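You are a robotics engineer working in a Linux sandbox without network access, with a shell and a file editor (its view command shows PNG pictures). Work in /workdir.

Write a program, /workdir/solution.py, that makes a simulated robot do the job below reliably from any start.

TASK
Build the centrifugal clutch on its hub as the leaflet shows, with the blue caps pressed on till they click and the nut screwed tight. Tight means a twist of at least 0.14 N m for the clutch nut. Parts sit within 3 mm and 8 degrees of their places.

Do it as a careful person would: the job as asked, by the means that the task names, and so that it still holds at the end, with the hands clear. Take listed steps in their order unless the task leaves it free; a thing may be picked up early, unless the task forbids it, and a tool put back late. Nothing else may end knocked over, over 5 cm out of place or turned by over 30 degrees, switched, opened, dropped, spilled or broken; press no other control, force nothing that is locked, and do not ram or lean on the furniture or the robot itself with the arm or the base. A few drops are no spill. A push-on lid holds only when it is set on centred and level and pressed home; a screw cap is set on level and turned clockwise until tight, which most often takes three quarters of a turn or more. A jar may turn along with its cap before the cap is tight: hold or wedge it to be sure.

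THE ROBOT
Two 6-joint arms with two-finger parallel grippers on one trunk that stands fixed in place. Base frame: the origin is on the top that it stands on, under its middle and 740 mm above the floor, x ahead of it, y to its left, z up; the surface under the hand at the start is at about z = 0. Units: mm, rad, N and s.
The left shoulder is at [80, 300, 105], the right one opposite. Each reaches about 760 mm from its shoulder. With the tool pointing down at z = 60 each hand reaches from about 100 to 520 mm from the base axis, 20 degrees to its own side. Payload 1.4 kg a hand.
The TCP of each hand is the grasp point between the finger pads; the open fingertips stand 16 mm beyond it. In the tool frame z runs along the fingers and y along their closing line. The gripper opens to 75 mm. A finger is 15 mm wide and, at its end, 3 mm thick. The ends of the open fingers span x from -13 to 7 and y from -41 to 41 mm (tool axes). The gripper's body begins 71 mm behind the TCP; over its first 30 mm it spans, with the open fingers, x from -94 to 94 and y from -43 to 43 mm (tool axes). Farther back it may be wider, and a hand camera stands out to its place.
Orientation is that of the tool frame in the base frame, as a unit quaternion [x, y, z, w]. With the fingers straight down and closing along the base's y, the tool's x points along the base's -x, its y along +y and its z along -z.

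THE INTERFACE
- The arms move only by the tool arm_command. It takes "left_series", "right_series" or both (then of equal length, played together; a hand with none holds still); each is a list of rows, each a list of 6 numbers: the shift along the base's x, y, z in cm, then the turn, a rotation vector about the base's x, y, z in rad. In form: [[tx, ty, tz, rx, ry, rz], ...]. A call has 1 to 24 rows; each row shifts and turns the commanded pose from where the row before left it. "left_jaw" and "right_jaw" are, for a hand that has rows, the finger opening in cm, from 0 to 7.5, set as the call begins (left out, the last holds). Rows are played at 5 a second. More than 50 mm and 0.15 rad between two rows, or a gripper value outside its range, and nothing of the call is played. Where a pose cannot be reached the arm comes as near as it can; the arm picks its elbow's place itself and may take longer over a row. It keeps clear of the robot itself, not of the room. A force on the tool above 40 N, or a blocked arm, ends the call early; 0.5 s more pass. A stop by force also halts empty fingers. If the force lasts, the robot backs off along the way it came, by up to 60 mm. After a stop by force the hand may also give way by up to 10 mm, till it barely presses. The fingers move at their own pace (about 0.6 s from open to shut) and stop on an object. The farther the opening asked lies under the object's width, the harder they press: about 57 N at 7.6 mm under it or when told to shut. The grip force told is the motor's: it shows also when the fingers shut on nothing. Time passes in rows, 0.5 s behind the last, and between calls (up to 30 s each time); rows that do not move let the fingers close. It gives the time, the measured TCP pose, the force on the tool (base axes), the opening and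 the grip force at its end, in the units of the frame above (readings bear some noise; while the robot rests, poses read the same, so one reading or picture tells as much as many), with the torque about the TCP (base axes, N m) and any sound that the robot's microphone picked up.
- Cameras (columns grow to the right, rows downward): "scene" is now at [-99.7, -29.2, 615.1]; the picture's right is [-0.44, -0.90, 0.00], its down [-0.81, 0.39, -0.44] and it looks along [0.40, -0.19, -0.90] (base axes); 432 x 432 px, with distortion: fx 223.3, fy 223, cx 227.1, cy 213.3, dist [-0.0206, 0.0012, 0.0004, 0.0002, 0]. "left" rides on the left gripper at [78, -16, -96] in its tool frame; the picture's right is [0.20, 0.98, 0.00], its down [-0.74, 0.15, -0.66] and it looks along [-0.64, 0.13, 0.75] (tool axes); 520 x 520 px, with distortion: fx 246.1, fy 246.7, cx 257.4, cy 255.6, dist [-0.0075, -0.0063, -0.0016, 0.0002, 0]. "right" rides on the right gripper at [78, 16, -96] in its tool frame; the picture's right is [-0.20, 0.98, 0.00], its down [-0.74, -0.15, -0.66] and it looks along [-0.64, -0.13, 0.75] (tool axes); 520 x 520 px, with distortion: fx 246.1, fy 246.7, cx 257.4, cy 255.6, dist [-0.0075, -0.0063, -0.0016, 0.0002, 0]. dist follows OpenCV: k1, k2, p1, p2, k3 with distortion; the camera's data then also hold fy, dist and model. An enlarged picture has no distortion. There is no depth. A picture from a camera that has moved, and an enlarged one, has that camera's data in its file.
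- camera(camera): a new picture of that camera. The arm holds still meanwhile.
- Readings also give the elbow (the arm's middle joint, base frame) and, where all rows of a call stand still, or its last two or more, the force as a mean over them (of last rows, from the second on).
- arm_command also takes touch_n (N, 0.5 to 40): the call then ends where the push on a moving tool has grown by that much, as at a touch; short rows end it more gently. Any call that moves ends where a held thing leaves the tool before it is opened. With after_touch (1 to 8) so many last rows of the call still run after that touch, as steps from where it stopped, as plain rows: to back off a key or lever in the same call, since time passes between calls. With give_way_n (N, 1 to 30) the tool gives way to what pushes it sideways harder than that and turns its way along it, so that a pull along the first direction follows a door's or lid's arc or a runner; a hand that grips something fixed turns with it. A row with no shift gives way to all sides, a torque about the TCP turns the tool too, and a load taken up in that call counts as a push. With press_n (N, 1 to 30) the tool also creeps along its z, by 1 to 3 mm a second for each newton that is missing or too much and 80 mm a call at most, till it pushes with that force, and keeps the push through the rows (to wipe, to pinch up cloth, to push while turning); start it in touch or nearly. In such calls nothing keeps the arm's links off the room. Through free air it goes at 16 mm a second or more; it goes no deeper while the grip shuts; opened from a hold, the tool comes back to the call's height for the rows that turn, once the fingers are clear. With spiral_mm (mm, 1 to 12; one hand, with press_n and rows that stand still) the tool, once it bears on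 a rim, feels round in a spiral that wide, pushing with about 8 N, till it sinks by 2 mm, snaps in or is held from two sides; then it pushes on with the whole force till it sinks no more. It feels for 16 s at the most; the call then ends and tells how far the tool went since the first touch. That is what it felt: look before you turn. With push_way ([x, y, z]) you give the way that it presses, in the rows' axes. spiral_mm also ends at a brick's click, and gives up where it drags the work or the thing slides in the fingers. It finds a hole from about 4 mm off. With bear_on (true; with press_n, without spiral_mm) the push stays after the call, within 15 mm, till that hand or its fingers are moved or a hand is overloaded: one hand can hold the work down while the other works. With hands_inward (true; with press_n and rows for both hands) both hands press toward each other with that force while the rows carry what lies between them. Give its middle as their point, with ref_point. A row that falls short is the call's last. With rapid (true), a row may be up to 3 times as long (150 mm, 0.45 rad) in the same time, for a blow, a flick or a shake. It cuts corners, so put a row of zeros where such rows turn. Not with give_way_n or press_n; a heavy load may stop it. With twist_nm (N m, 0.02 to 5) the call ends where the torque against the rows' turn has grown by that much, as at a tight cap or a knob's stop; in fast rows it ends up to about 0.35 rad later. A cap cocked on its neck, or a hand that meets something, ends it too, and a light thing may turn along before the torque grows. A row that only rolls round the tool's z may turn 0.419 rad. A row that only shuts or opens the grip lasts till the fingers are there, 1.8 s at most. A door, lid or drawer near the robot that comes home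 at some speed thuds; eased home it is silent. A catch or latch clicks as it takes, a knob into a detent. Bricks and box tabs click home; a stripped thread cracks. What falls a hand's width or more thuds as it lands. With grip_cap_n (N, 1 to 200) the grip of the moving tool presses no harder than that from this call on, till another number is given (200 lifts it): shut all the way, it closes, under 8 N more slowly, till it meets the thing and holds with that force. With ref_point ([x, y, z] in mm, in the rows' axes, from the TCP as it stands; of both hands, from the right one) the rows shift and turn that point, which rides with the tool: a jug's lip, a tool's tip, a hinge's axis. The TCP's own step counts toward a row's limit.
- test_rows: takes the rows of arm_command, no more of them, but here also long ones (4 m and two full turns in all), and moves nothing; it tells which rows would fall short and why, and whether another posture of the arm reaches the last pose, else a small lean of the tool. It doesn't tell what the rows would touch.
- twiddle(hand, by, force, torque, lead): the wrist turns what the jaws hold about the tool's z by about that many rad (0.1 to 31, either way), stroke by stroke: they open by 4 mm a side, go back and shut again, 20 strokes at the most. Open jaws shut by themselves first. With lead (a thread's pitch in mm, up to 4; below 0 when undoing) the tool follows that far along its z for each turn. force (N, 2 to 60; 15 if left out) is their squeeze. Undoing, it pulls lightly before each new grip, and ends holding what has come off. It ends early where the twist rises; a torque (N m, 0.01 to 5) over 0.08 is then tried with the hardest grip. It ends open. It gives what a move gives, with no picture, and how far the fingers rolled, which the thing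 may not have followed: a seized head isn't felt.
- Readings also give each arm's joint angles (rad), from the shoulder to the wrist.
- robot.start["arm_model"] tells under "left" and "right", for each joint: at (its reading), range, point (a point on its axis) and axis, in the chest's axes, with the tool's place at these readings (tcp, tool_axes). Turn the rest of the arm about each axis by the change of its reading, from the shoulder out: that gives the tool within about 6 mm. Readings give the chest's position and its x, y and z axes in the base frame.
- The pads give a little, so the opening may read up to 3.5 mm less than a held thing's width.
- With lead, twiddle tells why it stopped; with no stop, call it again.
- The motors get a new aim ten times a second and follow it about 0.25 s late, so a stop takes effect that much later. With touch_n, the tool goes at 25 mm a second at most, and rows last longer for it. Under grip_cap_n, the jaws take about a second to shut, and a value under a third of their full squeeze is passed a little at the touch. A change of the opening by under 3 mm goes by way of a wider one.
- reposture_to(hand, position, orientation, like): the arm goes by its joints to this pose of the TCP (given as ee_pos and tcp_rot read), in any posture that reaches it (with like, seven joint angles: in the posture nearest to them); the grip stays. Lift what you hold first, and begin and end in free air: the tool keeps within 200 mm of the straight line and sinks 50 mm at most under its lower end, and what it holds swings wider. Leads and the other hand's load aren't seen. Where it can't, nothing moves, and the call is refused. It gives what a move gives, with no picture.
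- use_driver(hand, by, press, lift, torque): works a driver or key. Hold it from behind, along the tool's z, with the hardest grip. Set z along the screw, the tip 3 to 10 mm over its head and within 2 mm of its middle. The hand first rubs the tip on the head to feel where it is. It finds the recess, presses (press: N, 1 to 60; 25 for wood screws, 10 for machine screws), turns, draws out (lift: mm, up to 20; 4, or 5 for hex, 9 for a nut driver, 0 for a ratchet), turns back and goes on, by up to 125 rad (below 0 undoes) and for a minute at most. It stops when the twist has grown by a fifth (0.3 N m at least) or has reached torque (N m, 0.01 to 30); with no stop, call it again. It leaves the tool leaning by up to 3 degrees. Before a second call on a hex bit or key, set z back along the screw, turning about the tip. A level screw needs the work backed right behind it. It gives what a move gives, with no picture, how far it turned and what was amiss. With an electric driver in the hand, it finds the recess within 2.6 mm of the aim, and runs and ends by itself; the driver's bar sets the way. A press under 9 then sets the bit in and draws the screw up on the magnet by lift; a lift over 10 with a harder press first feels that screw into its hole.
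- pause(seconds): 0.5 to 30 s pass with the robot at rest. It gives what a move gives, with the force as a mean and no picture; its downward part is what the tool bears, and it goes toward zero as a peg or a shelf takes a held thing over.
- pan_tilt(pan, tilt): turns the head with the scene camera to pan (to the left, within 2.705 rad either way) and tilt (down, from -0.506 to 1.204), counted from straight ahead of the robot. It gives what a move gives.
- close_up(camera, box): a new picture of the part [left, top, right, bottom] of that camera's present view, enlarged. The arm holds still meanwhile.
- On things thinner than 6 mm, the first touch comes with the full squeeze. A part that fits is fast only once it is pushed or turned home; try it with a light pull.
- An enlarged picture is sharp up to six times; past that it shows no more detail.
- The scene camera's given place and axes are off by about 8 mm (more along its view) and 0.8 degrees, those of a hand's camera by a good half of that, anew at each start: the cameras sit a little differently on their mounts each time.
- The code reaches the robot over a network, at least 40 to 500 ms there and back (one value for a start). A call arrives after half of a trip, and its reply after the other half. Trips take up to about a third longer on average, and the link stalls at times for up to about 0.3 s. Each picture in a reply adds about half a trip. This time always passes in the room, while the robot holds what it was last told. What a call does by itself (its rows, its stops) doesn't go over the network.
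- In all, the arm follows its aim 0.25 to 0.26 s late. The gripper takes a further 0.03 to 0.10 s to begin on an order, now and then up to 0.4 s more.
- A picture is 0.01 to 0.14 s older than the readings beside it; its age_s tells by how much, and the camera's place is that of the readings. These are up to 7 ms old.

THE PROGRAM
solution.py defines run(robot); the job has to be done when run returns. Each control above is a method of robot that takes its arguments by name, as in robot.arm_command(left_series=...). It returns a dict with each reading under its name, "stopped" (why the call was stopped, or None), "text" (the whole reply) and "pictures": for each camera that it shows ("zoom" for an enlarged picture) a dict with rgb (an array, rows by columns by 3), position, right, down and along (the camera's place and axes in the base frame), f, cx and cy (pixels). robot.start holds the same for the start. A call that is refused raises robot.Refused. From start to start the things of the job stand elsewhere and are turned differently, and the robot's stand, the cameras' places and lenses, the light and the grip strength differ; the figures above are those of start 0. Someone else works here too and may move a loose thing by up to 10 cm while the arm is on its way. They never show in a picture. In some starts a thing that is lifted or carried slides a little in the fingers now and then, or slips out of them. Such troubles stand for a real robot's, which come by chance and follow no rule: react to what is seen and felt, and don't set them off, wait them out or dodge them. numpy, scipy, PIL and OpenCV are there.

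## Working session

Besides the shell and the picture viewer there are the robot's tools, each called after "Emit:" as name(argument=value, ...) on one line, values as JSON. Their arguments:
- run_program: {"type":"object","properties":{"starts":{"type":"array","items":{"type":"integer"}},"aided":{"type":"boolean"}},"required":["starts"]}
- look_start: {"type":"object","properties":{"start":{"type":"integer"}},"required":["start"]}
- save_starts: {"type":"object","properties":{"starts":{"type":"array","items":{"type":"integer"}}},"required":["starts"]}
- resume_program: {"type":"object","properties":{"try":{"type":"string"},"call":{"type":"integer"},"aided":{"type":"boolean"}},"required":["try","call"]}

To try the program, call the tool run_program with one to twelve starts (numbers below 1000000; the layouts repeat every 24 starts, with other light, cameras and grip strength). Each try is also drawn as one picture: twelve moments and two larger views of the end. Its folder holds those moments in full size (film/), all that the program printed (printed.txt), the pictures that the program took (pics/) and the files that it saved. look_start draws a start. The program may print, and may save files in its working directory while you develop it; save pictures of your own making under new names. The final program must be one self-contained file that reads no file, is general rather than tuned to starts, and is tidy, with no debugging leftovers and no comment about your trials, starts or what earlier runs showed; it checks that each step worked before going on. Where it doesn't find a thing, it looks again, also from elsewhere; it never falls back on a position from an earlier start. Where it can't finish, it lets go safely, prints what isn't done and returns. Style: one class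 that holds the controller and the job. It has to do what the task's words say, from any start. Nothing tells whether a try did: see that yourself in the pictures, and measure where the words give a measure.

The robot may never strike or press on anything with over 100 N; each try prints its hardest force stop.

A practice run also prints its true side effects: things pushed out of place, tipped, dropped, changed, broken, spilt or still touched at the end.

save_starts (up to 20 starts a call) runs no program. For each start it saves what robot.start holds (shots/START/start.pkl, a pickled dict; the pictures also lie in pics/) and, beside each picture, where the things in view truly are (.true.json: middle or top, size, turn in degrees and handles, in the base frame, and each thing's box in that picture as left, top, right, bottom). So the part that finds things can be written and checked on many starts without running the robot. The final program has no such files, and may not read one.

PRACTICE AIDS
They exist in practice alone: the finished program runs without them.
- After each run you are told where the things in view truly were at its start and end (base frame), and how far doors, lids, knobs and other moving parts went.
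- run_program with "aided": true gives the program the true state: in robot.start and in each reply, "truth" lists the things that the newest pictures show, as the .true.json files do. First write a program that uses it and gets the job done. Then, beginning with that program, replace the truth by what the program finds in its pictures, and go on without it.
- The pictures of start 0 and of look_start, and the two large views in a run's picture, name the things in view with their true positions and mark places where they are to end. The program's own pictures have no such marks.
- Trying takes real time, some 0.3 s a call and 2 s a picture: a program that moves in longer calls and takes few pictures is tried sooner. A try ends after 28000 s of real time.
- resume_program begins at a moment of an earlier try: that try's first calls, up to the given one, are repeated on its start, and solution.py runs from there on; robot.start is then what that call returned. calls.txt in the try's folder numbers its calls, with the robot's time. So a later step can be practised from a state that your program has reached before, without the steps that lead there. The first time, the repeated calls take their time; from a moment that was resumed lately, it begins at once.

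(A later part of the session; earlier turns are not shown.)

```bash
cd /workdir && cat src/b_models.py src/c_arm.py
```

```text
# ---------------------------------------------------------------- the clutch
# Every part has its origin in the middle of its foot and its axis along z.

PIN_CIRCLE = 37.7
BASE_HALF, BASE_TOP, DISC_TOP = 72.0, 8.0, 39.1
LONG_PIN_TOP, SHORT_PIN_TOP, SHAFT_TOP = 65.9, 52.9, 103.9


def sleeve(radius, height, chamfer, face, foot, bore, closed=False):
    """A short tube, chamfered to this radius at its top face, and by so much at its foot."""
    rims = [rim(radius, foot), rim(radius, height - chamfer), rim(face, height), rim(bore, 0)]
    return join(tube(radius, 0, height - chamfer), tube(radius, height - chamfer, height, top_radius=face),
                *rims, *([] if closed else [rim(bore, height)]))


def spindle_shape():
    pieces = [tube(49.85, 33.7, DISC_TOP), rim(49.85, DISC_TOP), rim(49.85, 33.7), rim(14.2, 41.3),
              tube(7.5, 41.3, 87), tube(5, 89, 102.4), rim(4.35, SHAFT_TOP)]
    for k in range(6):
        at = polar(PIN_CIRCLE, 60 * k * DEG)
        radius, tip, top = (2.5, 1.77, SHORT_PIN_TOP) if k % 2 else (3.5, 2.47, LONG_PIN_TOP)
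        pieces += [tube(radius, DISC_TOP, top - 1.5, at), rim(tip, top, at)]
    return join(*pieces)


def base_shape(yaw):
    return prism(polar(BASE_HALF * 2 ** 0.5, yaw + (45 + 90 * np.arange(4)) * DEG), 0.7, BASE_TOP, 3)


def shoe_shape():
    """Its origin is the hub's axis, and its pivot hole lies on the x axis."""
    body, lining = np.linspace(-13.7, 89.8, 15) * DEG, np.linspace(12.2, 89.3, 13) * DEG
    return join(prism(np.r_[polar(49.16, body), polar(24.3, body[::-1])], 0, 15.4),
                prism(np.r_[polar(51.64, lining), polar(48, lining[::-1])], 0, 14.9),
                rim(6.6, 15.4, polar(PIN_CIRCLE, 0)), rim(6.6, 15.4, polar(PIN_CIRCLE, 60 * DEG)))


def plate_shape():
    holes = [rim(4.16, 1.7, polar(PIN_CIRCLE, 120 * k * DEG)) for k in range(3)]
    return join(tube(47.08, 0, 1.7, bore=22.1), rim(47.08, 1.7), tube(24.3, 1.7, 10.3, bore=22.1),
                rim(24.3, 10.3), rim(22.1, 10.3), rim(22.1, 0.4), *holes)


def drum_shape():
    teeth = (np.arange(48) // 4 * 30 + np.tile([-11, -2, 2, 11], 12)) * DEG
    sprocket = prism(polar(np.tile([18, 22.7, 22.7, 18], 12), teeth), 41.5, 46, 2.5)
    sprocket.edges = sprocket.edges[sprocket.edges[:, 2] > 45.9]
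    return join(tube(55.5, 0, 32), rim(55.5, 0), rim(54.9, 32.8), sprocket,
                tube(14.6, 33, 47.5), rim(14.6, 47.5), rim(11.9, 47.5))


def kind(form, radius, height, turns, grain, width, tip, grips, force, foot=(0, 0)):
    """A kind of part. It looks the same in so many turns about its axis and is searched for with
    that grain. The fingers close on that width with that force, their tips so high above its
    foot; each grip gives the place between them and the direction of the hand's camera."""
    return Record(form=form, radius=radius, height=height, grain=grain, width=width, force=force,
                  foot=np.r_[foot, 0], turns=np.array([spin(2 * np.pi * k / turns) for k in range(turns)]),
                  grips=[shift(0, 0, tip) @ grip for grip in grips])


ROUND, CENTRED = 36, [np.eye(4)]
BUSH = sleeve(6.0, 16.15, 1.0, 5.19, 0.7, 4.33)
DAMPER = sleeve(6.02, 13.55, 0.85, 4.93, 1.1, 2.83)
CAP = sleeve(6.64, 10.03, 1.1, 5.66, 0, 3.9, closed=True)
WASHER = sleeve(13.97, 2.94, 0.55, 13.56, 0.2, 6.0)
BEARING = join(tube(11.43, 0, 48.1), *[rim(r, z) for r in (11.52, 8.3) for z in (0, 48.1)])
NUT = join(prism(polar(11.07, 60 * np.arange(6) * DEG), 0, 15, 1), rim(5.25, 15), rim(5.25, 0))
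SHOE_GRIPS = [spin(a * DEG) @ shift(36.9, 0, 0) @ spin(b * DEG) for a in (26, 38, 50) for b in (90, -90)]
KINDS = {
    "bush": kind(BUSH, 6, 16, ROUND, 0.4, 12, 5.5, CENTRED, 35),
    "damper": kind(DAMPER, 6, 13.6, ROUND, 0.4, 12, 4.5, CENTRED, 20),
    "shoe": kind(shoe_shape(), 14, 15.4, 1, 1.2, 30, 4.5, SHOE_GRIPS, 50, polar(34, 38 * DEG)),
    "plate": kind(plate_shape(), 47, 10.3, 3, 1.5, 48.6, 4, [spin(a * DEG) for a in range(0, 120, 15)], 45),
    "cap": kind(CAP, 6.6, 10, ROUND, 0.4, 13.2, 3.5, CENTRED, 35),
    "bearing": kind(BEARING, 11.4, 48, ROUND, 0.8, 22.8, 26, CENTRED, 35),
    "drum": kind(drum_shape(), 55.5, 47.5, 12, 1.5, 44.5, 36.5, [spin(15 * DEG)], 55),
    "washer": kind(WASHER, 14, 2.9, ROUND, 0.6, 28, 0.2, CENTRED, 30),
    "nut": kind(NUT, 11, 15, 6, 0.6, 19, 5, CENTRED, 45),
}
SPINDLE = spindle_shape()
BASE_YAW = -44 * DEG
HUB = join(SPINDLE, base_shape(BASE_YAW))

# The leaflet's steps: the part, its places on the hub, and the heights at which its foot meets a pin.
ON_PINS = [spin(120 * k * DEG) for k in range(3)]
STEPS = [
    ("bush", [T @ shift(PIN_CIRCLE, 0, DISC_TOP) for T in ON_PINS], [LONG_PIN_TOP]),
    ("damper", [T @ spin(60 * DEG) @ shift(PIN_CIRCLE, 0, DISC_TOP) for T in ON_PINS], [SHORT_PIN_TOP]),
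    ("shoe", [T @ shift(0, 0, DISC_TOP) for T in ON_PINS], [55.1]),
    ("plate", [shift(0, 0, 55.1)], [LONG_PIN_TOP]),
    ("cap", [T @ shift(PIN_CIRCLE, 0, 57.5) for T in ON_PINS], [LONG_PIN_TOP]),
    ("bearing", [shift(0, 0, 41.3)], [SHAFT_TOP, 89]),
    ("drum", [shift(0, 0, 41.3)], [58]),
    ("washer", [shift(0, 0, 89.3)], [SHAFT_TOP]),
    ("nut", [shift(0, 0, 92.2)], [SHAFT_TOP]),
]

# One finger in the tool frame, with y counted from its pad: the tip and the wider root.
FINGER_TIP = np.array([[4.72, 0, 15.75], [4.72, 2.84, 15.75], [-6.9, 0, 15.75], [-6.9, 2.84, 15.75],
                       [4.67, 0, -14], [4.67, 8.26, -14], [-30.3, 0, -14], [-30.3, 7, -14]])
FINGER_ROOT = np.r_[FINGER_TIP[4:], [[6.5, 0, -62], [6.5, 21, -62], [-68, 0, -62], [-68, 19, -62]]]
PALM = np.array([[x, y, z] for x in (-90, 8) for y in (-46, 46) for z in (-62, -100)])
BETWEEN_TIPS = np.array([-1.1, 0, 15.75])


def both_fingers(corners, opening):
    corners = corners + Y * opening / 2
    return [corners, corners * [1, -1, 1]]


def grasps_for(name, leans):
    """The tool's poses in a part's frame for each grip and lean. A pad bridges a shoe's hollow side,
    so there the middle between its slanting edges has to lie on the grip."""
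    ahead = 4.4 - 12.6 * leans if name == "shoe" else 0 * leans
    return np.array([grip @ pose(rot(Y * lean) @ rot(X * np.pi), X * offset) @ shift(*-BETWEEN_TIPS)
                     for grip in KINDS[name].grips for lean, offset in zip(leans, ahead)])


def hand_balls(opening):
    """The hand with its camera as balls (x, y, z, radius), with more to spare away from the tips."""
    points = []
    for hull, levels in ((FINGER_TIP, (0, 0.3, 0.65)), (FINGER_ROOT, (0, 0.25, 0.5, 0.75, 1))):
        for level in levels:
            a, b, c, d = hull[:4] + level * (hull[4:] - hull[:4])
            points += [a, c, *np.linspace(b, d, 3 + int(norm(d - b) / 14))]
    points = np.vstack([*both_fingers(np.array(points), opening), PALM])
    bulges = [[85, 0, -104, 36], [40, 0, -120, 16], [-44, 0, -135, 40], [-44, 0, -175, 55]]
    return np.r_[np.c_[points, 0.03 * norm(points - BETWEEN_TIPS)], bulges]


# ---------------------------------------------------------------- room to move
# A block is an upright box with rounded corners: x, y, top, corner radius, half length, half width, yaw.

def block(at, top, radius, half=(0, 0), yaw=0):
    return [*at[:2], top, radius, *half, yaw]


def middle(part):
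    sort = KINDS[part.name]
    return apply(part.pose, sort.foot + Z * sort.height / 2)


def part_blocks(part):
    sort = KINDS[part.name]
    top = apply(part.pose, sort.form.edges[:, :3])[:, 2].max()
    if part.name == "shoe":
        cores = np.c_[polar(38, np.linspace(0, 76, 5) * DEG), np.full(5, sort.height / 2)]
    else:
        cores = np.outer([0.5] if abs(part.pose[2, 2]) > 0.9 else [0.2, 0.5, 0.8], Z * sort.height)
    return [block(core, top, sort.radius) for core in apply(part.pose, cores)]


def gaps(points, blocks):
    """The distance of each point from the nearest block, negative inside one."""
    least = np.full(points.shape[:-1], 999.0)
    low, high = points.reshape(-1, 3).min(0), points.reshape(-1, 3).max(0)
    for x, y, top, radius, length, width, yaw in blocks:
        if norm(np.clip([x, y, min(top, high[2])], low, high) - [x, y, min(top, high[2])]) > radius + length + width + 40:
            continue
        dx, dy = points[..., 0] - x, points[..., 1] - y
        if length:
            u = np.abs(dx * np.cos(yaw) + dy * np.sin(yaw)) - length
            v = np.abs(dy * np.cos(yaw) - dx * np.sin(yaw)) - width
            beside = np.maximum(u, v) - radius
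        else:
            beside = np.hypot(dx, dy) - radius
        least = np.minimum(least, np.maximum(beside, points[..., 2] - top))
    return least


def clearance(poses, balls, blocks):
    """For each tool pose, how far the balls that ride on the tool stay from the blocks."""
    points = balls[:, :3] @ np.swapaxes(poses[..., :3, :3], -1, -2) + poses[..., None, :3, 3]
    return (gaps(np.float32(points), blocks) - balls[:, 3]).min(-1)


# ---------------------------------------------------------------- the arms
# Joint angles count about the axes below for both arms, from an arm stretched straight up.

ARM_FEET = {"left": np.array([60.0, 300, 105]), "right": np.array([60.0, -300, 105])}
JOINT_AXES = np.array([Z, Y, Y, Y, X, Z])
LINKS = np.array([[20, 0, 0], [0, 0, 264], [-60, 0, 245], [0, 0, 74], [0, 0, 0], [44, 0, 166.3]])
JOINT_RANGE = np.array([[-2.58, -1.535, 0.3, -1.535, -1.535, -2.059],
                        [2.58, 2.059, 3.054, 1.535, 1.535, 2.059]])
DOWN = np.diag([-1.0, 1, -1])
RESTS = np.array([[0, -0.6, 1.55, 0.4, 0, 0], [0, 0.45, 0.55, 0.3, 0, 0]])
BACKLASH = 0.1 * DEG

# What makes an arm's readings differ from the truth: offsets of the six joints, and small steps
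# of its foot, of its tool, and of its tool in the present posture alone. Usual values and spreads.
UNITS = np.r_[[DEG] * 6, [1, 1, 1, DEG, DEG, DEG] * 3]
USUAL_ERROR = UNITS * np.r_[0, 0.65, 0.2, 0, 0, 0, 0, 0, 0, 0, -1, 0, 1.3, 0, -0.8, 0, 0.15, -0.3, np.zeros(6)]
ERROR_SPREAD = UNITS * np.r_[1.2, 0.4, 0.5, 2.3, 1.5, 2.3, 10, 7, 2, 0.3, 0.3, 0.1,
                             0.5, 0.5, 0.5, 0.3, 0.3, 0.2, 0.9, 0.9, 0.9, 0.3, 0.3, 0.25]


def tool_at(foot, joints):
    R, place = np.eye(3), foot
    for axis, link, angle in zip(JOINT_AXES, LINKS, joints):
        R = R @ rot(axis * angle)
        place = place + R @ link
    return pose(R, place)


def joints_for(foot, T):
    """The joint angles for a tool pose, or for many; out of range where it is out of reach."""
    R = T[..., :3, :3]
    wrist = T[..., :3, 3] - R @ LINKS[5] - foot
    turn = np.arctan2(wrist[..., 1], wrist[..., 0])
    cos, sin = np.cos(turn)[..., None], np.sin(turn)[..., None]
    outward, sideways = cos * R[..., 0, :] + sin * R[..., 1, :], cos * R[..., 1, :] - sin * R[..., 0, :]
    pitch = np.arctan2(outward[..., 2], R[..., 2, 2])
    pitch = wrap(pitch - 2) + 2
    out = norm(wrist[..., :2]) - LINKS[0, 0] - LINKS[3, 2] * np.sin(pitch)
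    up = wrist[..., 2] - LINKS[3, 2] * np.cos(pitch)
    upper, fore = norm(LINKS[1:3])
    bend = np.arccos(np.clip((out ** 2 + up ** 2 - upper ** 2 - fore ** 2) / (2 * upper * fore), -1, 1))
    shoulder = np.arctan2(out, up) - np.arctan2(fore * np.sin(bend), upper + fore * np.cos(bend))
    elbow = bend - np.arctan2(LINKS[2, 0], LINKS[2, 2])
    return np.stack([turn, shoulder, elbow, pitch - shoulder - elbow,
                     -np.arcsin(np.clip(sideways[..., 2], -1, 1)),
                     np.arctan2(sideways[..., 0], sideways[..., 1])], -1)


def slack(joints):
    """How far the joint nearest to its limit is from it."""
    return np.minimum(joints - JOINT_RANGE[0], JOINT_RANGE[1] - joints).min(-1)


def true_tool(arm, read, error):
    """Where the tool is when it is read at this pose."""
    joints = joints_for(arm.foot, read) + error[:6] + [arm.play, 0, 0, 0, 0, 0]
    return shift(*arm.foot) @ nudge(error[6:12]) @ tool_at(np.zeros(3), joints) @ nudge(error[12:18] + error[18:])


def joints_to_reach(arm, T):
    """The joint readings at which the tool truly is at this pose, or at these poses."""
    foot, tool = shift(*arm.foot) @ nudge(arm.error[6:12]), nudge(arm.error[12:18] + arm.error[18:])
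    return joints_for(np.zeros(3), inv(foot) @ T @ inv(tool)) - arm.error[:6]


def raised(arm, T, height):
    """The pose lifted to a height, and leaning outward as far as the wrist then needs."""
    place = np.r_[T[:2, 3], height]
    across = np.cross(unit((place - arm.foot) * [1, 1, 0]), Z)
    poses = np.array([pose(rot(across * lean * DEG) @ T[:3, :3], place) for lean in range(0, 60, 2)])
    return poses[np.argmax(np.minimum(slack(joints_to_reach(arm, poses)), 0.01))]


def sweep(foot, start, end):
    """Tool poses, a row apart, on the even way between two sets of joint angles."""
    fine = [tool_at(foot, joints) for joints in np.linspace(start, end, 9)]
    steps = np.array([step_of(inv(a) @ b) for a, b in zip(fine, fine[1:])])
    rows = int(8 * max(norm(steps[:, :3]).max() / 42, norm(steps[:, 3:]).max() / 0.135)) + 1
    return [tool_at(foot, joints) for joints in np.linspace(start, end, rows + 1)[1:]]
```

```bash
cd /workdir && cat src/e_job.py
```

```text
# ---------------------------------------------------------------- the job

class ClutchBuilder:
    """Steers the two arms by their cameras and builds the clutch."""

    def __init__(self, robot):
        self.robot = robot
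        self.reading = robot.start
        self.arms = [self.new_arm(side) for side in ARM_FEET]
        self.hub = None
        self.loose, self.fitted = [], []
        self.floors, self.fixtures = [], []

    def new_arm(self, side):
        arm = Record(side=side, foot=ARM_FEET[side], error=USUAL_ERROR.copy(), doubt=np.diag(ERROR_SPREAD ** 2),
                     play=0.0, view=make_view(self.robot.start["pictures"][side]), part=None, grasp=None, rest=None)
        arm.aim = self.read_tool(arm)
        arm.mount = inv(arm.view.pose) @ arm.aim
        arm.joints = joints_for(arm.foot, arm.aim)
        return arm

    # ------------------------------------------------------------ moving

    def read_tool(self, arm):
        turn = Rotation.from_quat(self.reading[arm.side + "_tcp_rot"])
        return pose(turn.as_matrix(), self.reading[arm.side + "_ee_pos"])

    def tool(self, arm):
        return true_tool(arm, self.read_tool(arm), arm.error)

    def opening(self, arm):
        return self.reading[arm.side + "_opening"]

    def take_reading(self, arm, reading):
        """What was learnt about one posture fades as the arm leaves it."""
        self.reading, arm.rest = reading, None
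        joints = joints_for(arm.foot, self.read_tool(arm))
        arm.play = np.clip(arm.play - joints[0] + arm.joints[0], -BACKLASH, BACKLASH)
        kept = np.r_[np.ones(18), np.full(6, np.exp(-0.03 - norm(joints - arm.joints) / 0.8))]
        arm.error = arm.error * kept
        arm.doubt = arm.doubt * np.outer(kept, kept) + np.diag(ERROR_SPREAD ** 2 * (1.00002 - kept ** 2))
        arm.joints = joints

    def play(self, arm, aims, jaw=None, **options):
        """Command these poses, a row each. Returns what the robot told."""
        if jaw is not None:
            options[arm.side + "_jaw"] = float(np.clip(jaw, 0, 75)) / 10
        told = ""
        for first in range(0, len(aims), 24):
            rows = []
            for aim in aims[first:first + 24]:
                rows.append(np.r_[(aim - arm.aim)[:3, 3] / 10, rotvec(aim @ inv(arm.aim))].tolist())
                arm.aim = aim
            self.take_reading(arm, self.robot.arm_command(**{arm.side + "_series": rows}, **options))
            told += self.reading["text"]
            if self.reading["stopped"]:
                arm.aim = self.read_tool(arm)
                raise RuntimeError(f"the {arm.side} arm was stopped: {self.reading['stopped']}")
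        return told

    def glide(self, arm, postures, **options):
        """Move through these sets of joint angles, easing into the last."""
        postures = [joints_for(arm.foot, arm.aim), *np.clip(postures, *JOINT_RANGE)]
        aims = [arm.aim] + [T for a, b in zip(postures, postures[1:]) for T in sweep(arm.foot, a, b)]
        nearly = aims[-1] @ nudge(0.25 * step_of(inv(aims[-1]) @ aims[-2]))
        self.play(arm, aims[1:-1] + [nearly, aims[-1], aims[-1]], **options)

    def slide(self, arm, by, pace=12, wait=0, **options):
        """Shift the commanded pose by so much, after standing still for some rows."""
        shares = np.r_[np.zeros(wait), np.linspace(0, 1, int(norm(by) / pace) + 2)[1:], 1]
        return self.play(arm, [shift(*by * share) @ arm.aim for share in shares], **options)

    def settle(self, arm, point, goal, within, tries=6):
        """Ease the sticking joints on till a point of the tool is at its goal."""
        for _ in range(tries):
            off = goal - apply(self.tool(arm), point)
            if norm(off * [1, 1, 0.5]) < within:
                return
            self.play(arm, [shift(*np.clip(0.8 * off, -4, 4)) @ arm.aim])

    def blocks(self, without=None):
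        """Everything that stands in the way; floors count a little lower, as fingertips may touch them."""
        floors = [[x, y, top - 5, *rest] for x, y, top, *rest in self.floors]
        return floors + self.fixtures + [each for part in self.loose + self.fitted if part is not without
                                         for each in part_blocks(part)]

    def travel(self, arm, target, **options):
        """Go up, across and down to a tool pose, no higher than it takes to stay clear."""
        balls, blocks = hand_balls(max(self.opening(arm), options.get("jaw", 0))), self.blocks(arm.part)
        if arm.part:
            load = apply(inv(arm.grasp), KINDS[arm.part.name].form.edges[::5, :3])
            balls = np.r_[balls, np.c_[load, np.full(len(load), 2)]]
        ends = self.tool(arm), target
        for height in min(T[2, 3] for T in ends) + np.arange(0, 260, 15):
            up, down = ([joints_to_reach(arm, raised(arm, T, z)) for z in
                         np.linspace(T[2, 3], max(height, T[2, 3]), int(max(height - T[2, 3], 0) / 35 + 1.99))]
                        for T in ends)
            across = [true_tool(arm, tool_at(arm.foot, joints), arm.error) for joints in
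                      np.linspace(up[-1], down[-1], int(norm(up[-1] - down[-1]) / 0.06) + 2)]
            if clearance(np.array(across), balls, blocks).min() > 16:
                break
        self.glide(arm, up[1:] + down[::-1], **options)
        off = step_of(inv(arm.aim) @ self.read_tool(arm))
        if norm(off[:3]) > 15 or norm(off[3:]) > 6 * DEG:
            raise RuntimeError(f"the {arm.side} arm did not arrive")

    def rest(self, arm, which=0):
        """Lift an arm out of the other's way and out of the head's view."""
        if arm.rest != which:
            self.travel(arm, true_tool(arm, tool_at(arm.foot, RESTS[which]), arm.error))
            arm.rest = which

    # ------------------------------------------------------------ looking with a hand

    def enlarge(self, camera, whole, pixels):
        """A close-up of the part of a camera's view that holds these pixels."""
        full = len(whole.rgb)
        low, high = np.clip([pixels.min(0), pixels.max(0)], 0, full)
        size = int(np.clip((high - low).max(), np.ceil(full / 6), full))
        left, top = np.clip((low + high - size) / 2, 0, full - size).astype(int).tolist()
        reply = self.robot.close_up(camera=camera, box=[left, top, left + size, top + size])
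        return make_view(reply["pictures"]["zoom"])

    def hand_view(self, arm, form, T, margin):
        """A close-up of a shape at T (camera frame)."""
        points = apply(T, form.edges[:, :3])
        pixels = project(arm.view, np.r_[points - margin * (X + Y), points + margin * (X + Y)])
        return self.enlarge(arm.side, arm.view, pixels)

    def hand(self, arm):
        """The shape of the hand and its pose before its own camera."""
        opening = self.opening(arm)
        return shape(hulls=[*both_fingers(FINGER_TIP, opening), *both_fingers(FINGER_ROOT, opening), PALM]), arm.mount

    def find_fingers(self, arm):
        """Learn from the open fingertips how the camera sits on the hand."""
        fingers = shape(hulls=both_fingers(FINGER_TIP, self.opening(arm)))
        view = self.enlarge(arm.side, arm.view, project(arm.view, arm.mount[:3, 3]) + [[-105], [105]])
        found = locate(view, fingers, [shift(0, 0, depth) @ arm.mount for depth in range(-14, 15, 2)],
                       12, 0.5, [5, 5, 5, 0.003, 0.003, 0.003])
        trace(view, "fingers", fingers, found, arm.mount)
        if found and found.score > 0.6:
            arm.mount = found.pose
            return True
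        return False

    def sight(self, arm, form, where, spread, grain, others=(), turns=(0,), least=0.5):
        """Find a shape that should be at where, within spread, and correct the arm's error by it.

        Returns its pose, or None if it is not seen there.
        """
        read = self.read_tool(arm)

        def expected(error):
            return arm.mount @ inv(true_tool(arm, read, error)) @ where

        guess = expected(arm.error)
        slope = np.array([step_of(inv(guess) @ expected(arm.error + step)) for step in np.eye(24) * 1e-4]).T / 1e-4
        doubt = slope @ arm.doubt @ slope.T + np.diag(np.square(spread))
        vague = np.sqrt(np.linalg.eigvalsh(doubt[:3, :3])[-1])
        radius = 3 * vague + 3
        others = [(other, guess @ inv(where) @ T) for other, T in others] + [self.hand(arm)]
        if arm.part:
            others.append((KINDS[arm.part.name].form, arm.mount @ inv(arm.grasp)))
        depths = np.arange(-int(vague / 2.5), int(vague / 2.5) + 1) * 5
        guesses = [shift(*unit(guess[:3, 3]) * depth) @ guess @ spin(turn) for depth in depths for turn in turns]
        view = self.hand_view(arm, form, guess, radius)
        found = locate(view, form, guesses, radius, grain, 2 * doubt, others, keep=4)
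        trace(view, "sight %.1f" % vague, form, found, guess, others)
        if not found or found.score < least:
            return None
        gain = arm.doubt @ slope.T @ np.linalg.solve(np.eye(6) + found.info @ doubt, found.info)
        arm.error = arm.error + gain @ step_of(inv(guess) @ found.pose)
        arm.doubt = arm.doubt - gain @ slope @ arm.doubt
        arm.doubt = (arm.doubt + arm.doubt.T) / 2
        return self.tool(arm) @ inv(arm.mount) @ found.pose

    def built(self):
        return [(SPINDLE, self.hub)] + [(KINDS[part.name].form, part.pose) for part in self.fitted]

    def sight_hub(self, arm):
        spread = [0.1, 0.1, 0.2, 0.002, 0.002, 0.002]
        if self.sight(arm, HUB, self.hub, spread, 1.5, self.built()[1:], np.array([-3, 0, 3]) * DEG) is None:
            raise RuntimeError("the hand's camera does not find the hub")

    def sight_part(self, arm, part, spread):
        sort = KINDS[part.name]
        turns = [0] if len(sort.turns) in (1, ROUND) else (fractions(12, 1) - 0.5) * 2 * np.pi / len(sort.turns)
        yaw = 1e-3 if len(sort.turns) == ROUND else 0.3 if len(sort.turns) > 1 else 0.05
        lean = 0.1 if part.name == "washer" else 0.03
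        seen = self.sight(arm, sort.form, part.pose, [spread, spread, 1, lean, lean, yaw], sort.grain, self.built(), turns)
        if seen is None:
            raise RuntimeError(f"the {part.name} is not where it was")
        part.pose = seen

    def sight_load(self, arm):
        """Measure how the part sits between the fingers."""
        sort, guess = KINDS[arm.part.name], arm.mount @ inv(arm.grasp)
        self.check_grip(arm)
        view = self.hand_view(arm, sort.form, guess, 6)
        yaw = 1e-3 if len(sort.turns) == ROUND else 0.05
        spread, hand = [2, 2, 2, 0.03, 0.03, yaw], [self.hand(arm)]
        found = locate(view, sort.form, [guess], 7, sort.grain, spread, hand)
        if found and found.score < 0.65:
            pivot = arm.mount @ shift(-2, 0, 10)
            turns = [0] if len(sort.turns) == ROUND else range(-12, 13, 4)
            guesses = [pivot @ pose(rot(np.array([0, nod, turn]) * DEG)) @ inv(pivot) @ guess
                       for nod in range(-20, 21, 5) for turn in turns]
            again = locate(view, sort.form, guesses, 7, sort.grain, spread, hand, keep=6)
            found = again if again.score > found.score + 0.08 else found
        trace(view, "load", sort.form, found, guess, [self.hand(arm)])
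        if not found or found.score < 0.45:
            raise RuntimeError(f"the {arm.part.name} does not sit right in the fingers")
        arm.grasp = inv(found.pose) @ arm.mount

    # ------------------------------------------------------------ planning

    def pose_costs(self, arm, poses, opening, blocks, rise):
        """How awkward each tool pose is: near a joint's limit, there or rise higher, or near things."""
        joints = joints_to_reach(arm, poses)
        spare = np.minimum(slack(joints), slack(joints_to_reach(arm, shift(0, 0, rise) @ poses)))
        costs = np.where((spare > 0.015) & (poses[..., 2, 2] < -0.6), 2 * np.exp(-np.abs(spare) / 0.05), np.inf)
        costs += 0.05 * joints[..., 5] ** 2
        fair = np.isfinite(costs)
        if fair.any():
            room = clearance(poses[fair], hand_balls(opening), blocks)
            sightline = np.c_[np.linspace(BETWEEN_TIPS, inv(arm.mount)[:3, 3], 14)[2:], np.full(12, 6)]
            costs[fair] += np.where(room > -2, 4 * np.exp(-np.maximum(room, -2) / 2), np.inf)
            costs[fair] += np.clip(1 - clearance(poses[fair], sightline, blocks) / 5, 0, 1.5)
        return costs

    def plan(self, arm, part, places, rise):
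        """The best way for an arm to take a part and set it in one of these places."""
        sort, blocks = KINDS[part.name], self.blocks(part)
        leans = np.array([0] if part.name == "nut" else [-24, -16, -8, 0, 8, 16, 24, 32]) * DEG
        grasps = grasps_for(part.name, leans)
        picks = part.pose @ sort.turns @ grasps[:, None]
        taking = self.pose_costs(arm, picks, sort.width + 11, blocks, 15)
        costs = taking.min(1) + np.tile(3 * leans ** 2, len(sort.grips))
        best = Record(cost=np.inf)
        for place in places if np.isfinite(costs).any() else ():
            total = costs + self.pose_costs(arm, place @ sort.turns @ grasps[:, None], sort.width + 4, blocks, rise).min(1)
            k = total.argmin()
            if total[k] < best.cost:
                best = Record(cost=total[k], arm=arm, part=part, place=place, grasp=grasps[k],
                              turn=sort.turns[taking[k].argmin()])
        return best

    # ------------------------------------------------------------ handling parts

    def check_grip(self, arm):
        if abs(self.opening(arm) + 1 - KINDS[arm.part.name].width) > 4:
            raise RuntimeError(f"the {arm.part.name} is not between the fingers")

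    def pick(self, plan):
        arm, part, sort = plan.arm, plan.part, KINDS[plan.part.name]
        for other in self.arms:
            if other is not arm:
                self.rest(other)
        grasp = plan.turn @ plan.grasp
        above = max(each[2] for each in part_blocks(part)) - apply(part.pose @ grasp, BETWEEN_TIPS)[2]
        self.travel(arm, shift(0, 0, above + 28) @ part.pose @ grasp, jaw=sort.width + 11, grip_cap_n=200)
        self.sight_part(arm, part, 3)
        target = part.pose @ grasp
        self.glide(arm, [joints_to_reach(arm, raised(arm, target, target[2, 3] + above + 5))])
        self.sight_part(arm, part, 1)
        target = part.pose @ grasp
        self.glide(arm, [joints_to_reach(arm, target)])
        self.settle(arm, BETWEEN_TIPS, apply(target, BETWEEN_TIPS), 0.9, 3)
        note("pick", part.name, step_of(inv(target) @ self.tool(arm)))
        arm.part, arm.grasp = part, plan.grasp
        self.play(arm, [arm.aim], jaw=0, grip_cap_n=sort.force)
        note("grip", self.opening(arm), self.reading[arm.side + "_grip_force"])
        self.check_grip(arm)
        self.slide(arm, 14 * Z, 7)
        self.sight_load(arm)

    def let_go(self, arm):
        """Take the load off the fingers, open them a little and draw them up."""
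        sort, arm.part = KINDS[arm.part.name], None
        relaxed = self.read_tool(arm)
        easing = sweep(arm.foot, joints_for(arm.foot, arm.aim), arm.joints)
        self.play(arm, easing)
        self.play(arm, [relaxed] * 2, jaw=sort.width + 5)
        T = self.tool(arm)
        self.glide(arm, [joints_to_reach(arm, raised(arm, T, T[2, 3] + up)) for up in (6, 14, 30)])

    def best_turn(self, arm, place, rise):
        """Of the turns in which the held part suits a place, the easiest for the arm."""
        sort = KINDS[arm.part.name]
        places = place @ sort.turns
        return places[self.pose_costs(arm, places @ arm.grasp, sort.width + 4, self.blocks(arm.part), rise).argmin()]

    def load_foot(self, arm):
        """The middle of the held part's foot, in the tool frame."""
        return apply(inv(arm.grasp), KINDS[arm.part.name].foot)

    def lower_to(self, arm, height, beyond, within):
        """Lower the held part to a height; where it catches, ease it round under a light push."""
        point = self.load_foot(arm)
        self.slide(arm, (height - beyond - apply(true_tool(arm, arm.aim, arm.error), point)[2]) * Z, 5)
        for radius in (2.5, 5, None):
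            note("lowered", height, apply(self.tool(arm), point)[2], step_of(inv(self.dbg) @ self.tool(arm) @ inv(arm.grasp)), self.reading[arm.side + "_ft_force"], self.opening(arm))
            if apply(self.tool(arm), point)[2] < height + within:
                return True
            if radius:
                circle = [shift(*polar(radius, angle), 0) @ arm.aim for angle in np.arange(12) * np.pi / 4]
                self.play(arm, circle + [arm.aim])
        return False

    def hover(self, arm, seat, height):
        """Hold the part level and right above its seat, with its foot at a height."""
        above = shift(0, 0, height - seat[2, 3]) @ seat
        for _ in range(3):
            T = above @ arm.grasp
            self.glide(arm, [joints_to_reach(arm, raised(arm, T, z)) for z in np.linspace(self.tool(arm)[2, 3], T[2, 3], 3)])
            self.sight_load(arm)
            self.sight_hub(arm)
            if norm(rotvec(inv(above @ arm.grasp) @ self.tool(arm))) < 0.8 * DEG:
                break
        self.settle(arm, self.load_foot(arm), apply(above, KINDS[arm.part.name].foot), 0.6)
        note("settled", step_of(inv(above) @ self.tool(arm) @ inv(arm.grasp)))

    def fit_part(self, plan, entries):
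        arm, part = plan.arm, plan.part
        height = plan.place[2, 3]
        seat = self.dbg = self.best_turn(arm, plan.place, entries[0] + 4 - height)
        self.travel(arm, shift(0, 0, SHAFT_TOP + 14 - height) @ seat @ arm.grasp)
        self.check_grip(arm)
        self.sight_hub(arm)
        for _ in range(4):
            self.hover(arm, seat, entries[0] + 2.5)
            if part.name == "nut":
                checkpoint(self)
                raise RuntimeError("nut")
            if all(self.lower_to(arm, entry - 4, 6, 0.5) for entry in entries) and self.lower_to(arm, height, 7, 3):
                break
        else:
            raise RuntimeError(f"the {part.name} does not go on")
        if part.name == "cap":
            for k in range(5):
                told = self.slide(arm, -10 * Z, 5)
                note("pressed", step_of(inv(self.dbg) @ self.tool(arm) @ inv(arm.grasp)), self.reading[arm.side + "_ft_force"])
                if "click" in told:
                    break
        self.let_go(arm)
        self.loose = [each for each in self.loose if each is not part]
        part.pose = seat
        self.sight_hub(arm)
        self.sight_part(arm, part, 1)
        note("FITTED", part.name, step_of(inv(seat) @ part.pose))
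        part.pose = seat
        self.fitted.append(part)

    def free_spots(self, part):
        """Upright places on the table where both hands have room to work."""
        grid = np.array([[x, y, 0] for x in range(140, 420, 20) for y in range(-200, 201, 20)], float)
        room = gaps(grid, self.floors[1:] + self.blocks(part)[len(self.floors):]) - norm(KINDS[part.name].form.edges[:, :2] - KINDS[part.name].foot[:2]).max()
        stretch = np.max([norm(grid[:, :2] - arm.foot[:2]) for arm in self.arms], 0)
        merit = np.minimum(room, 40) - np.maximum(stretch - 380, 0) / 4
        spot = grid[merit.argmax()]
        foot = KINDS[part.name].foot
        return [shift(*spot) @ spin(a) @ shift(*-foot) for a in np.arange(0, 2 * np.pi / len(KINDS[part.name].turns), 0.52)]

    def set_down(self, plan):
        arm, part = plan.arm, plan.part
        place = self.best_turn(arm, plan.place, 15)
        self.travel(arm, shift(0, 0, 15) @ place @ arm.grasp)
        self.check_grip(arm)
        self.slide(arm, -20 * Z, 6)
        self.let_go(arm)
        part.pose = place
        self.sight_part(arm, part, 2)

    def fit_next(self, name, seats, entries):
        seats = [self.hub @ seat for seat in seats]
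        seats = [seat for seat in seats if not any(part.name == name and norm(middle(part) - middle(Record(name=name, pose=seat))) < 5 for part in self.fitted)]
        parts = [part for part in self.loose if part.name == name]
        rise = entries[0] + 4 - seats[0][2, 3]
        plan = min((self.plan(arm, part, seats, rise) for arm in self.arms for part in parts), key=lambda plan: plan.cost)
        note("PLAN", name, plan.cost)
        if plan.cost < 8:
            self.pick(plan)
            self.fit_part(plan, entries)
            return
        plan = min((self.plan(arm, part, self.free_spots(part), 15) for arm in self.arms for part in parts), key=lambda plan: plan.cost)
        note("RELAY", name, plan.cost)
        if plan.cost == np.inf:
            raise RuntimeError(f"no hand can take a {name}")
        self.pick(plan)
        self.set_down(plan)

    def build(self):
        if self.hub is None:
            for arm in self.arms:
                self.find_fingers(arm)
            self.survey()
        for name, seats, entries in STEPS:
            while sum(part.name == name for part in self.fitted) < len(seats):
                checkpoint(self)
                self.fit_next(name, seats, entries)
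        checkpoint(self)


def run(robot):
    ClutchBuilder(robot).build()
```

```bash
cd /workdir && for f in tools/harness.py tools/sol_aided0.py tools/ed.py tools/tr.sh tools/sh.sh tools/v.sh tools/lib.py tools/mos.py tools/hubs.py solution.py; do echo "=== $f"; cat $f; done
```

```text
=== tools/harness.py
"""dev harness: tracing, checkpoints, resume"""
import lib,os,time,traceback
from lib import *
S=Record(calls=0,n=0,log=None,t0=time.time(),truth={})
class Spy:
    def __init__(s,r): s.r=r; s.start=r.start; s.Refused=r.Refused
    def __getattr__(s,k):
        def f(**kw):
            S.calls+=1; r=getattr(s.r,k)(**kw); S.last=r
            if r.get('pictures'): S.truth=r.get('truth')
            extra=[l for l in r['text'].split('\n') if not l.startswith(('clock','left','right','chest','head')) and 'times; it has' not in l and l.strip()]
            if extra: note('TEXT',k,' | '.join(extra)[:400])
            return r
        return f
def fmt(x):
    if isinstance(x,(np.ndarray,list)):
        x=np.array(x,float)
        if x.shape==(6,): x=x/UNITS[6:12]
        return '['+' '.join('%.1f'%v for v in x.ravel())+']'
    return '%.2f'%x if isinstance(x,(float,np.floating)) else str(x)
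def note(*a):
    if S.log is None: S.log=open('trace.txt','w')
    print(S.calls,*map(fmt,a),file=S.log,flush=True)
def trace(view,tag,form,found,guess,others=()):
    if found: note(tag,found.score,found.count,step_of(inv(guess)@found.pose))
    else: note(tag,'nothing')
    im=view.rgb[...,::-1].copy(); cv2.drawContours(im,cv2.findContours(view.masked,cv2.RETR_LIST,cv2.CHAIN_APPROX_SIMPLE)[0],-1,(255,0,255))
    for u in visible_edges(view,form,found.pose if found else guess,others)[1]: cv2.circle(im,tuple(np.round(u*8).astype(int)),8,(0,255,0),-1,cv2.LINE_AA,3)
    cv2.putText(im,'%s %.2f'%(tag,found.score if found else 0),(3,510),0,.6,(0,255,255),2); cv2.imwrite('t%04d.jpg'%S.calls,im,[1,85])
    name=[k for k,v in KINDS.items() if v.form is form]
    with open('views.pkl','ab') as f: pickle.dump(dict(call=S.calls,tag=tag,name=name[0] if name else 'hub',jpg=cv2.imencode('.jpg',view.rgb,[1,96,cv2.IMWRITE_JPEG_SAMPLING_FACTOR,cv2.IMWRITE_JPEG_SAMPLING_FACTOR_444])[1],lens=view.lens,mask=cv2.imencode('.png',view.masked)[1],guess=guess,found=found),f)
def checkpoint(b):
    pickle.dump({k:v for k,v in b.__dict__.items() if k not in('robot','reading')} | {'arms':[Record(**{**a.__dict__,'view':Record(**{**a.view.__dict__,'smooth':None,'rgb':[0]*520,'masked':None})}) for a in b.arms]},open('ck%d.pkl'%S.calls,'wb'))
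    note('CK','t=%.0f'%(time.time()-S.t0),'clock',b.reading.get('clock'))
    pickle.dump({k:v for k,v in b.reading.items() if k not in('pictures','truth')},open('rd%d.pkl'%S.calls,'wb'))
lib.note,lib.trace,lib.checkpoint=note,trace,checkpoint
def make(robot,resume=None):
    if not resume: return ClutchBuilder(Spy(robot))
    run,call=resume; b=ClutchBuilder.__new__(ClutchBuilder); b.__dict__=pickle.load(open(f'/workdir/runs/{run}/ck{call}.pkl','rb'))
    b.reading=pickle.load(open(f'/workdir/runs/{run}/rd{call}.pkl','rb')); b.robot=Spy(robot); S.calls=call; return b
def go(f):
    try: f()
    except Exception: note(traceback.format_exc()[-700:])
    note('END t=%.0f'%(time.time()-S.t0))
=== tools/sol_aided0.py
import sys; sys.path.insert(0,'/workdir/tools')
from harness import *
def survey(self):
    s=0
    self.hub=shift(311.7,-125.4,0)@spin(44*DEG)
    self.floors=[block((0,0),0,5000),block(self.hub[:2,3],8,0,(72,72),0)]
    self.fixtures=[block(apply(self.hub,[*o.at,0]),o.z1+1.5*(o.radius<6),o.radius) for o in SPINDLE.solids]+[block((0,0),700,45)]+[block(f,140,55) for f in ARM_FEET.values()]
    for t in pickle.load(open('/workdir/data/truth.pkl','rb'))[s]:
        if t['kind'] not in KINDS: continue
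        self.loose.append(Record(name=t['kind'],pose=pickle.load(open('/workdir/data/poses0.pkl','rb'))[len(self.loose)]))
ClutchBuilder.survey=survey
def run(robot): go(make(robot).build)
=== tools/ed.py
def edit(f,*pairs):
    s=open(f).read()
    for a,b in zip(pairs[::2],pairs[1::2]):
        if isinstance(a,tuple):
            assert s.count(a[0])==1,(s.count(a[0]),a[0]); i=s.index(a[0]); j=s.index(a[1],i+1) if a[1] else len(s); s=s[:i]+b+s[j:]
        else:
            assert s.count(a)==1,(s.count(a),a); s=s.replace(a,b)
    open(f,'w').write(s)
=== tools/tr.sh
#!/bin/sh
# tr.sh [run] : newest run dir
ls -d /workdir/runs/${1:-}* | tail -1
=== tools/sh.sh
#!/bin/sh
grep -v -E "^[0-9]+ (sight [0-9.]+ 0.[789]|pick|load 0.[789]|settled|PLAN [a-z]+ [0-2]\.)" $(/workdir/tools/tr.sh $1)/trace.txt | grep -v '^  '
=== tools/v.sh
#!/bin/bash
# v.sh run cols size calls...
d=$(/workdir/tools/tr.sh $1); c=$2; s=$3; shift 3; f=""
for n in "$@"; do f="$f $d/t$(printf %04d $n).jpg"; done
cd /workdir; python3 tools/mont.py $c $s $f
=== tools/lib.py
import sys,pickle,glob; sys.path[:0]=['/workdir/tools']
for _f in sorted(glob.glob('/workdir/src/[a-z]_*.py')): exec(compile(open(_f).read(),_f,'exec'))
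from mont import mont
np.set_printoptions(precision=2,suppress=True,linewidth=200)
def load(f):
    d=pickle.load(open(f,'rb'))
    for p in d['log']: p['rgb']=cv2.imdecode(p['rgb'],1)
    return d
def draw(view,items,k=1):
    im=cv2.resize(view.rgb[...,::-1].copy(),None,fx=k,fy=k,interpolation=cv2.INTER_CUBIC)
    for i,(form,T) in enumerate(items):
        for u in visible_edges(view,form,T,items[:i]+items[i+1:])[1]:
            cv2.circle(im,tuple(np.round(((u+.5)*k-.5)*8).astype(int)),7,[(0,255,0),(255,0,255),(255,255,0)][i%3],-1,cv2.LINE_AA,3)
    return im
def getmos(s):
    m=pickle.load(open(f'/workdir/data/mos{s}.pkl','rb')); m.smooth=cv2.GaussianBlur(np.float32(m.rgb),(0,0),.8); return m
=== tools/mos.py
from geofit import *
def mosaic(overview,tiles):
    f=np.median([t.f for t in tiles]); n=len(tiles[0].rgb)
    corners=np.vstack([(np.array([[0,0],[n-1,n-1]])-t.lens[:2,2])*f/t.f for t in tiles])
    low=np.floor(corners.min(0)); size=tuple((np.ceil(corners.max(0))-low).astype(int))
    total=np.zeros((size[1],size[0],4),np.float32)
    grid=np.dstack(np.meshgrid(np.arange(12,n,24),np.arange(12,n,24)))-.5
    ramp=np.minimum(np.minimum(np.arange(n),np.arange(n)[::-1])+.1,20); weight=np.float32(np.outer(ramp,ramp))[...,None]
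    soft=cv2.blur(overview.smooth,(3,3)); G=[]
    for t in tiles:
        rays=np.dstack([(grid-t.lens[:2,2])/t.f,np.ones(grid.shape[:2])])*500
        gain=np.median((sample(soft,project(overview,rays))+1)/(sample(cv2.blur(t.smooth,(24,24)),grid)+1),axis=(0,1)); G.append(gain)
        M=np.c_[np.eye(2)*f/t.f,-t.lens[:2,2]*f/t.f-low]
        total+=cv2.warpAffine(np.dstack([t.rgb*np.float32(gain),np.ones((n,n),np.float32)])*weight,M,size)
    rgb=np.uint8(np.clip(total[...,:3]/np.maximum(total[...,3:],1e-6),0,255))
    R=overview.pose
    return make_view(dict(rgb=rgb,f=f,cx=-low[0],cy=-low[1],right=R[:3,0],down=R[:3,1],along=R[:3,2],position=R[:3,3])),np.array(G)
if __name__=='__main__':
    out=[]
    for s in range(24):
        d=load(f'data/s{s}.pkl'); o=make_view([p for p in d['log'] if p['tag']=='over'][0])
        m,G=mosaic(o,[make_view(p) for p in d['log'] if p['tag']=='tile'])
        cv2.imwrite(f'data/mos{s}.png',m.rgb[...,::-1]); m.smooth=None; pickle.dump(m,open(f'data/mos{s}.pkl','wb'))
        if s<3: print(m.rgb.shape,G.min(0),G.max(0))
=== tools/hubs.py
from lib import *
from dev import findhub
truth=pickle.load(open('data/truth.pkl','rb')); OUT={}
for s in range(24):
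    d=load(f'data/s{s}.pkl'); m=getmos(s); c=findhub([p for p in d['log'] if p['tag']=='over'][0]); C=inv(m.pose)
    b=locate(m,base_shape(0),[C@shift(*c,0)@spin(a*DEG) for a in range(-45,45,3)],30,2,[9,9,9,.02,.02,.1],others=[(SPINDLE,C@shift(*c,0))])
    r=max((fit(m,SPINDLE,b.pose@spin(a*DEG),[1,1,1,.005,.005,.05],4) for a in range(0,120,4)),key=lambda r:r.score)
    rel=step_of(inv(b.pose)@r.pose); W=m.pose@r.pose; form=join(SPINDLE,base_shape(-rel[5]))
    obs=[]; ph=[]
    for h in('left','right'):
        j=[q for q in d['log'] if q['tag']=='jaw' and q['cam']==h][0]; st=j['state']; v=make_view(j)
        M0=inv(v.pose)@pose(Rotation.from_quat(st[h+'_tcp_rot']).as_matrix(),st[h+'_ee_pos'])
        M=locate(v,shape(hulls=both_fingers(FINGER_TIP,st[h+'_opening'])),[shift(0,0,dz)@M0 for dz in range(-14,15,2)],12,.5,[5,5,5,.003,.003,.003]).pose
        for p in d['log']:
            if p['tag']!='hub' or p['cam']!=h: continue
            v=make_view(p)
            for hull in both_fingers(FINGER_TIP,75)+both_fingers(FINGER_ROOT,75): cv2.fillConvexPoly(v.masked,cv2.convexHull(np.int32(project(v,apply(M,hull)))),1)
            v.masked=cv2.dilate(v.masked,np.ones((5,5))); G=M@inv(M0)@inv(v.pose)@W
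            f=locate(v,form,[shift(*G[:3,3]*k)@G@spin(a*DEG) for k in(-.09,-.06,-.03,0,.03,.06,.09) for a in(-4,0,4)],50,2.5,[15,15,15,.07,.07,.07],keep=4)
            if f is None: continue
            obs.append(dict(h=h,state=p['state'],cam=v.pose,M=M,M0=M0,T=f.pose,score=f.score,info=f.info))
            if f.score>.6 and f.pose[2,3]<220: ph.append(step_of(inv(fit(v,base_shape(-rel[5]),f.pose,[.1,.1,.1,.001,.001,.05],3).pose)@fit(v,SPINDLE,f.pose,[.1,.1,.1,.001,.001,.05],3).pose)[5]/DEG)
    OUT[s]=dict(W=W,obs=obs,phase=rel[5],start=d['start'])
    print(s,W[:3,3].round(0),'plate %.1f phase %.1f'%(heading((m.pose@b.pose)[:,0])/DEG,rel[5]/DEG),'%.2f %.2f'%(b.score,r.score),'dphase %.1f'%np.median(ph+[0]),' '.join('%.0f'%(o['score']*100) for o in obs))
pickle.dump(OUT,open('data/hubobs.pkl','wb'))
=== solution.py
import sys; sys.path.insert(0,'/workdir/tools')
from sol_aided0 import *
def run(robot):
    b=make(robot); arm=b.arms[1]; OUT=[]
    def f():
        for r,az in [(112,-20),(140,-20),(170,-20),(140,90),(220,90)]:
            for yaw in(-100,-60,0,60,100):
                for lean in(-24,0,24):
                    T=shift(*(arm.foot[:2]+polar(r,az*DEG)),5)@spin((az+yaw+180)*DEG)@pose(rot(Y*lean*DEG)@rot(X*np.pi))@shift(*-BETWEEN_TIPS)
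                    q=joints_for(arm.foot,T); up=joints_for(arm.foot,shift(0,0,100)@T)
                    if slack(q)<0: OUT.append((r,az,yaw,lean,T,None)); continue
                    A=[arm.aim]+[tool_at(arm.foot,x) for x in np.linspace(arm.joints,np.clip(up,*JOINT_RANGE),4)[1:]]+[shift(0,0,z)@T for z in(60,40,20,0)]
                    t=robot.test_rows(right_series=[np.r_[(c-a)[:3,3]/10,rotvec(c@inv(a))].tolist() for a,c in zip(A,A[1:])]); OUT.append((r,az,yaw,lean,T,t))
    go(f); pickle.dump(OUT,open('t.pkl','wb'))
```

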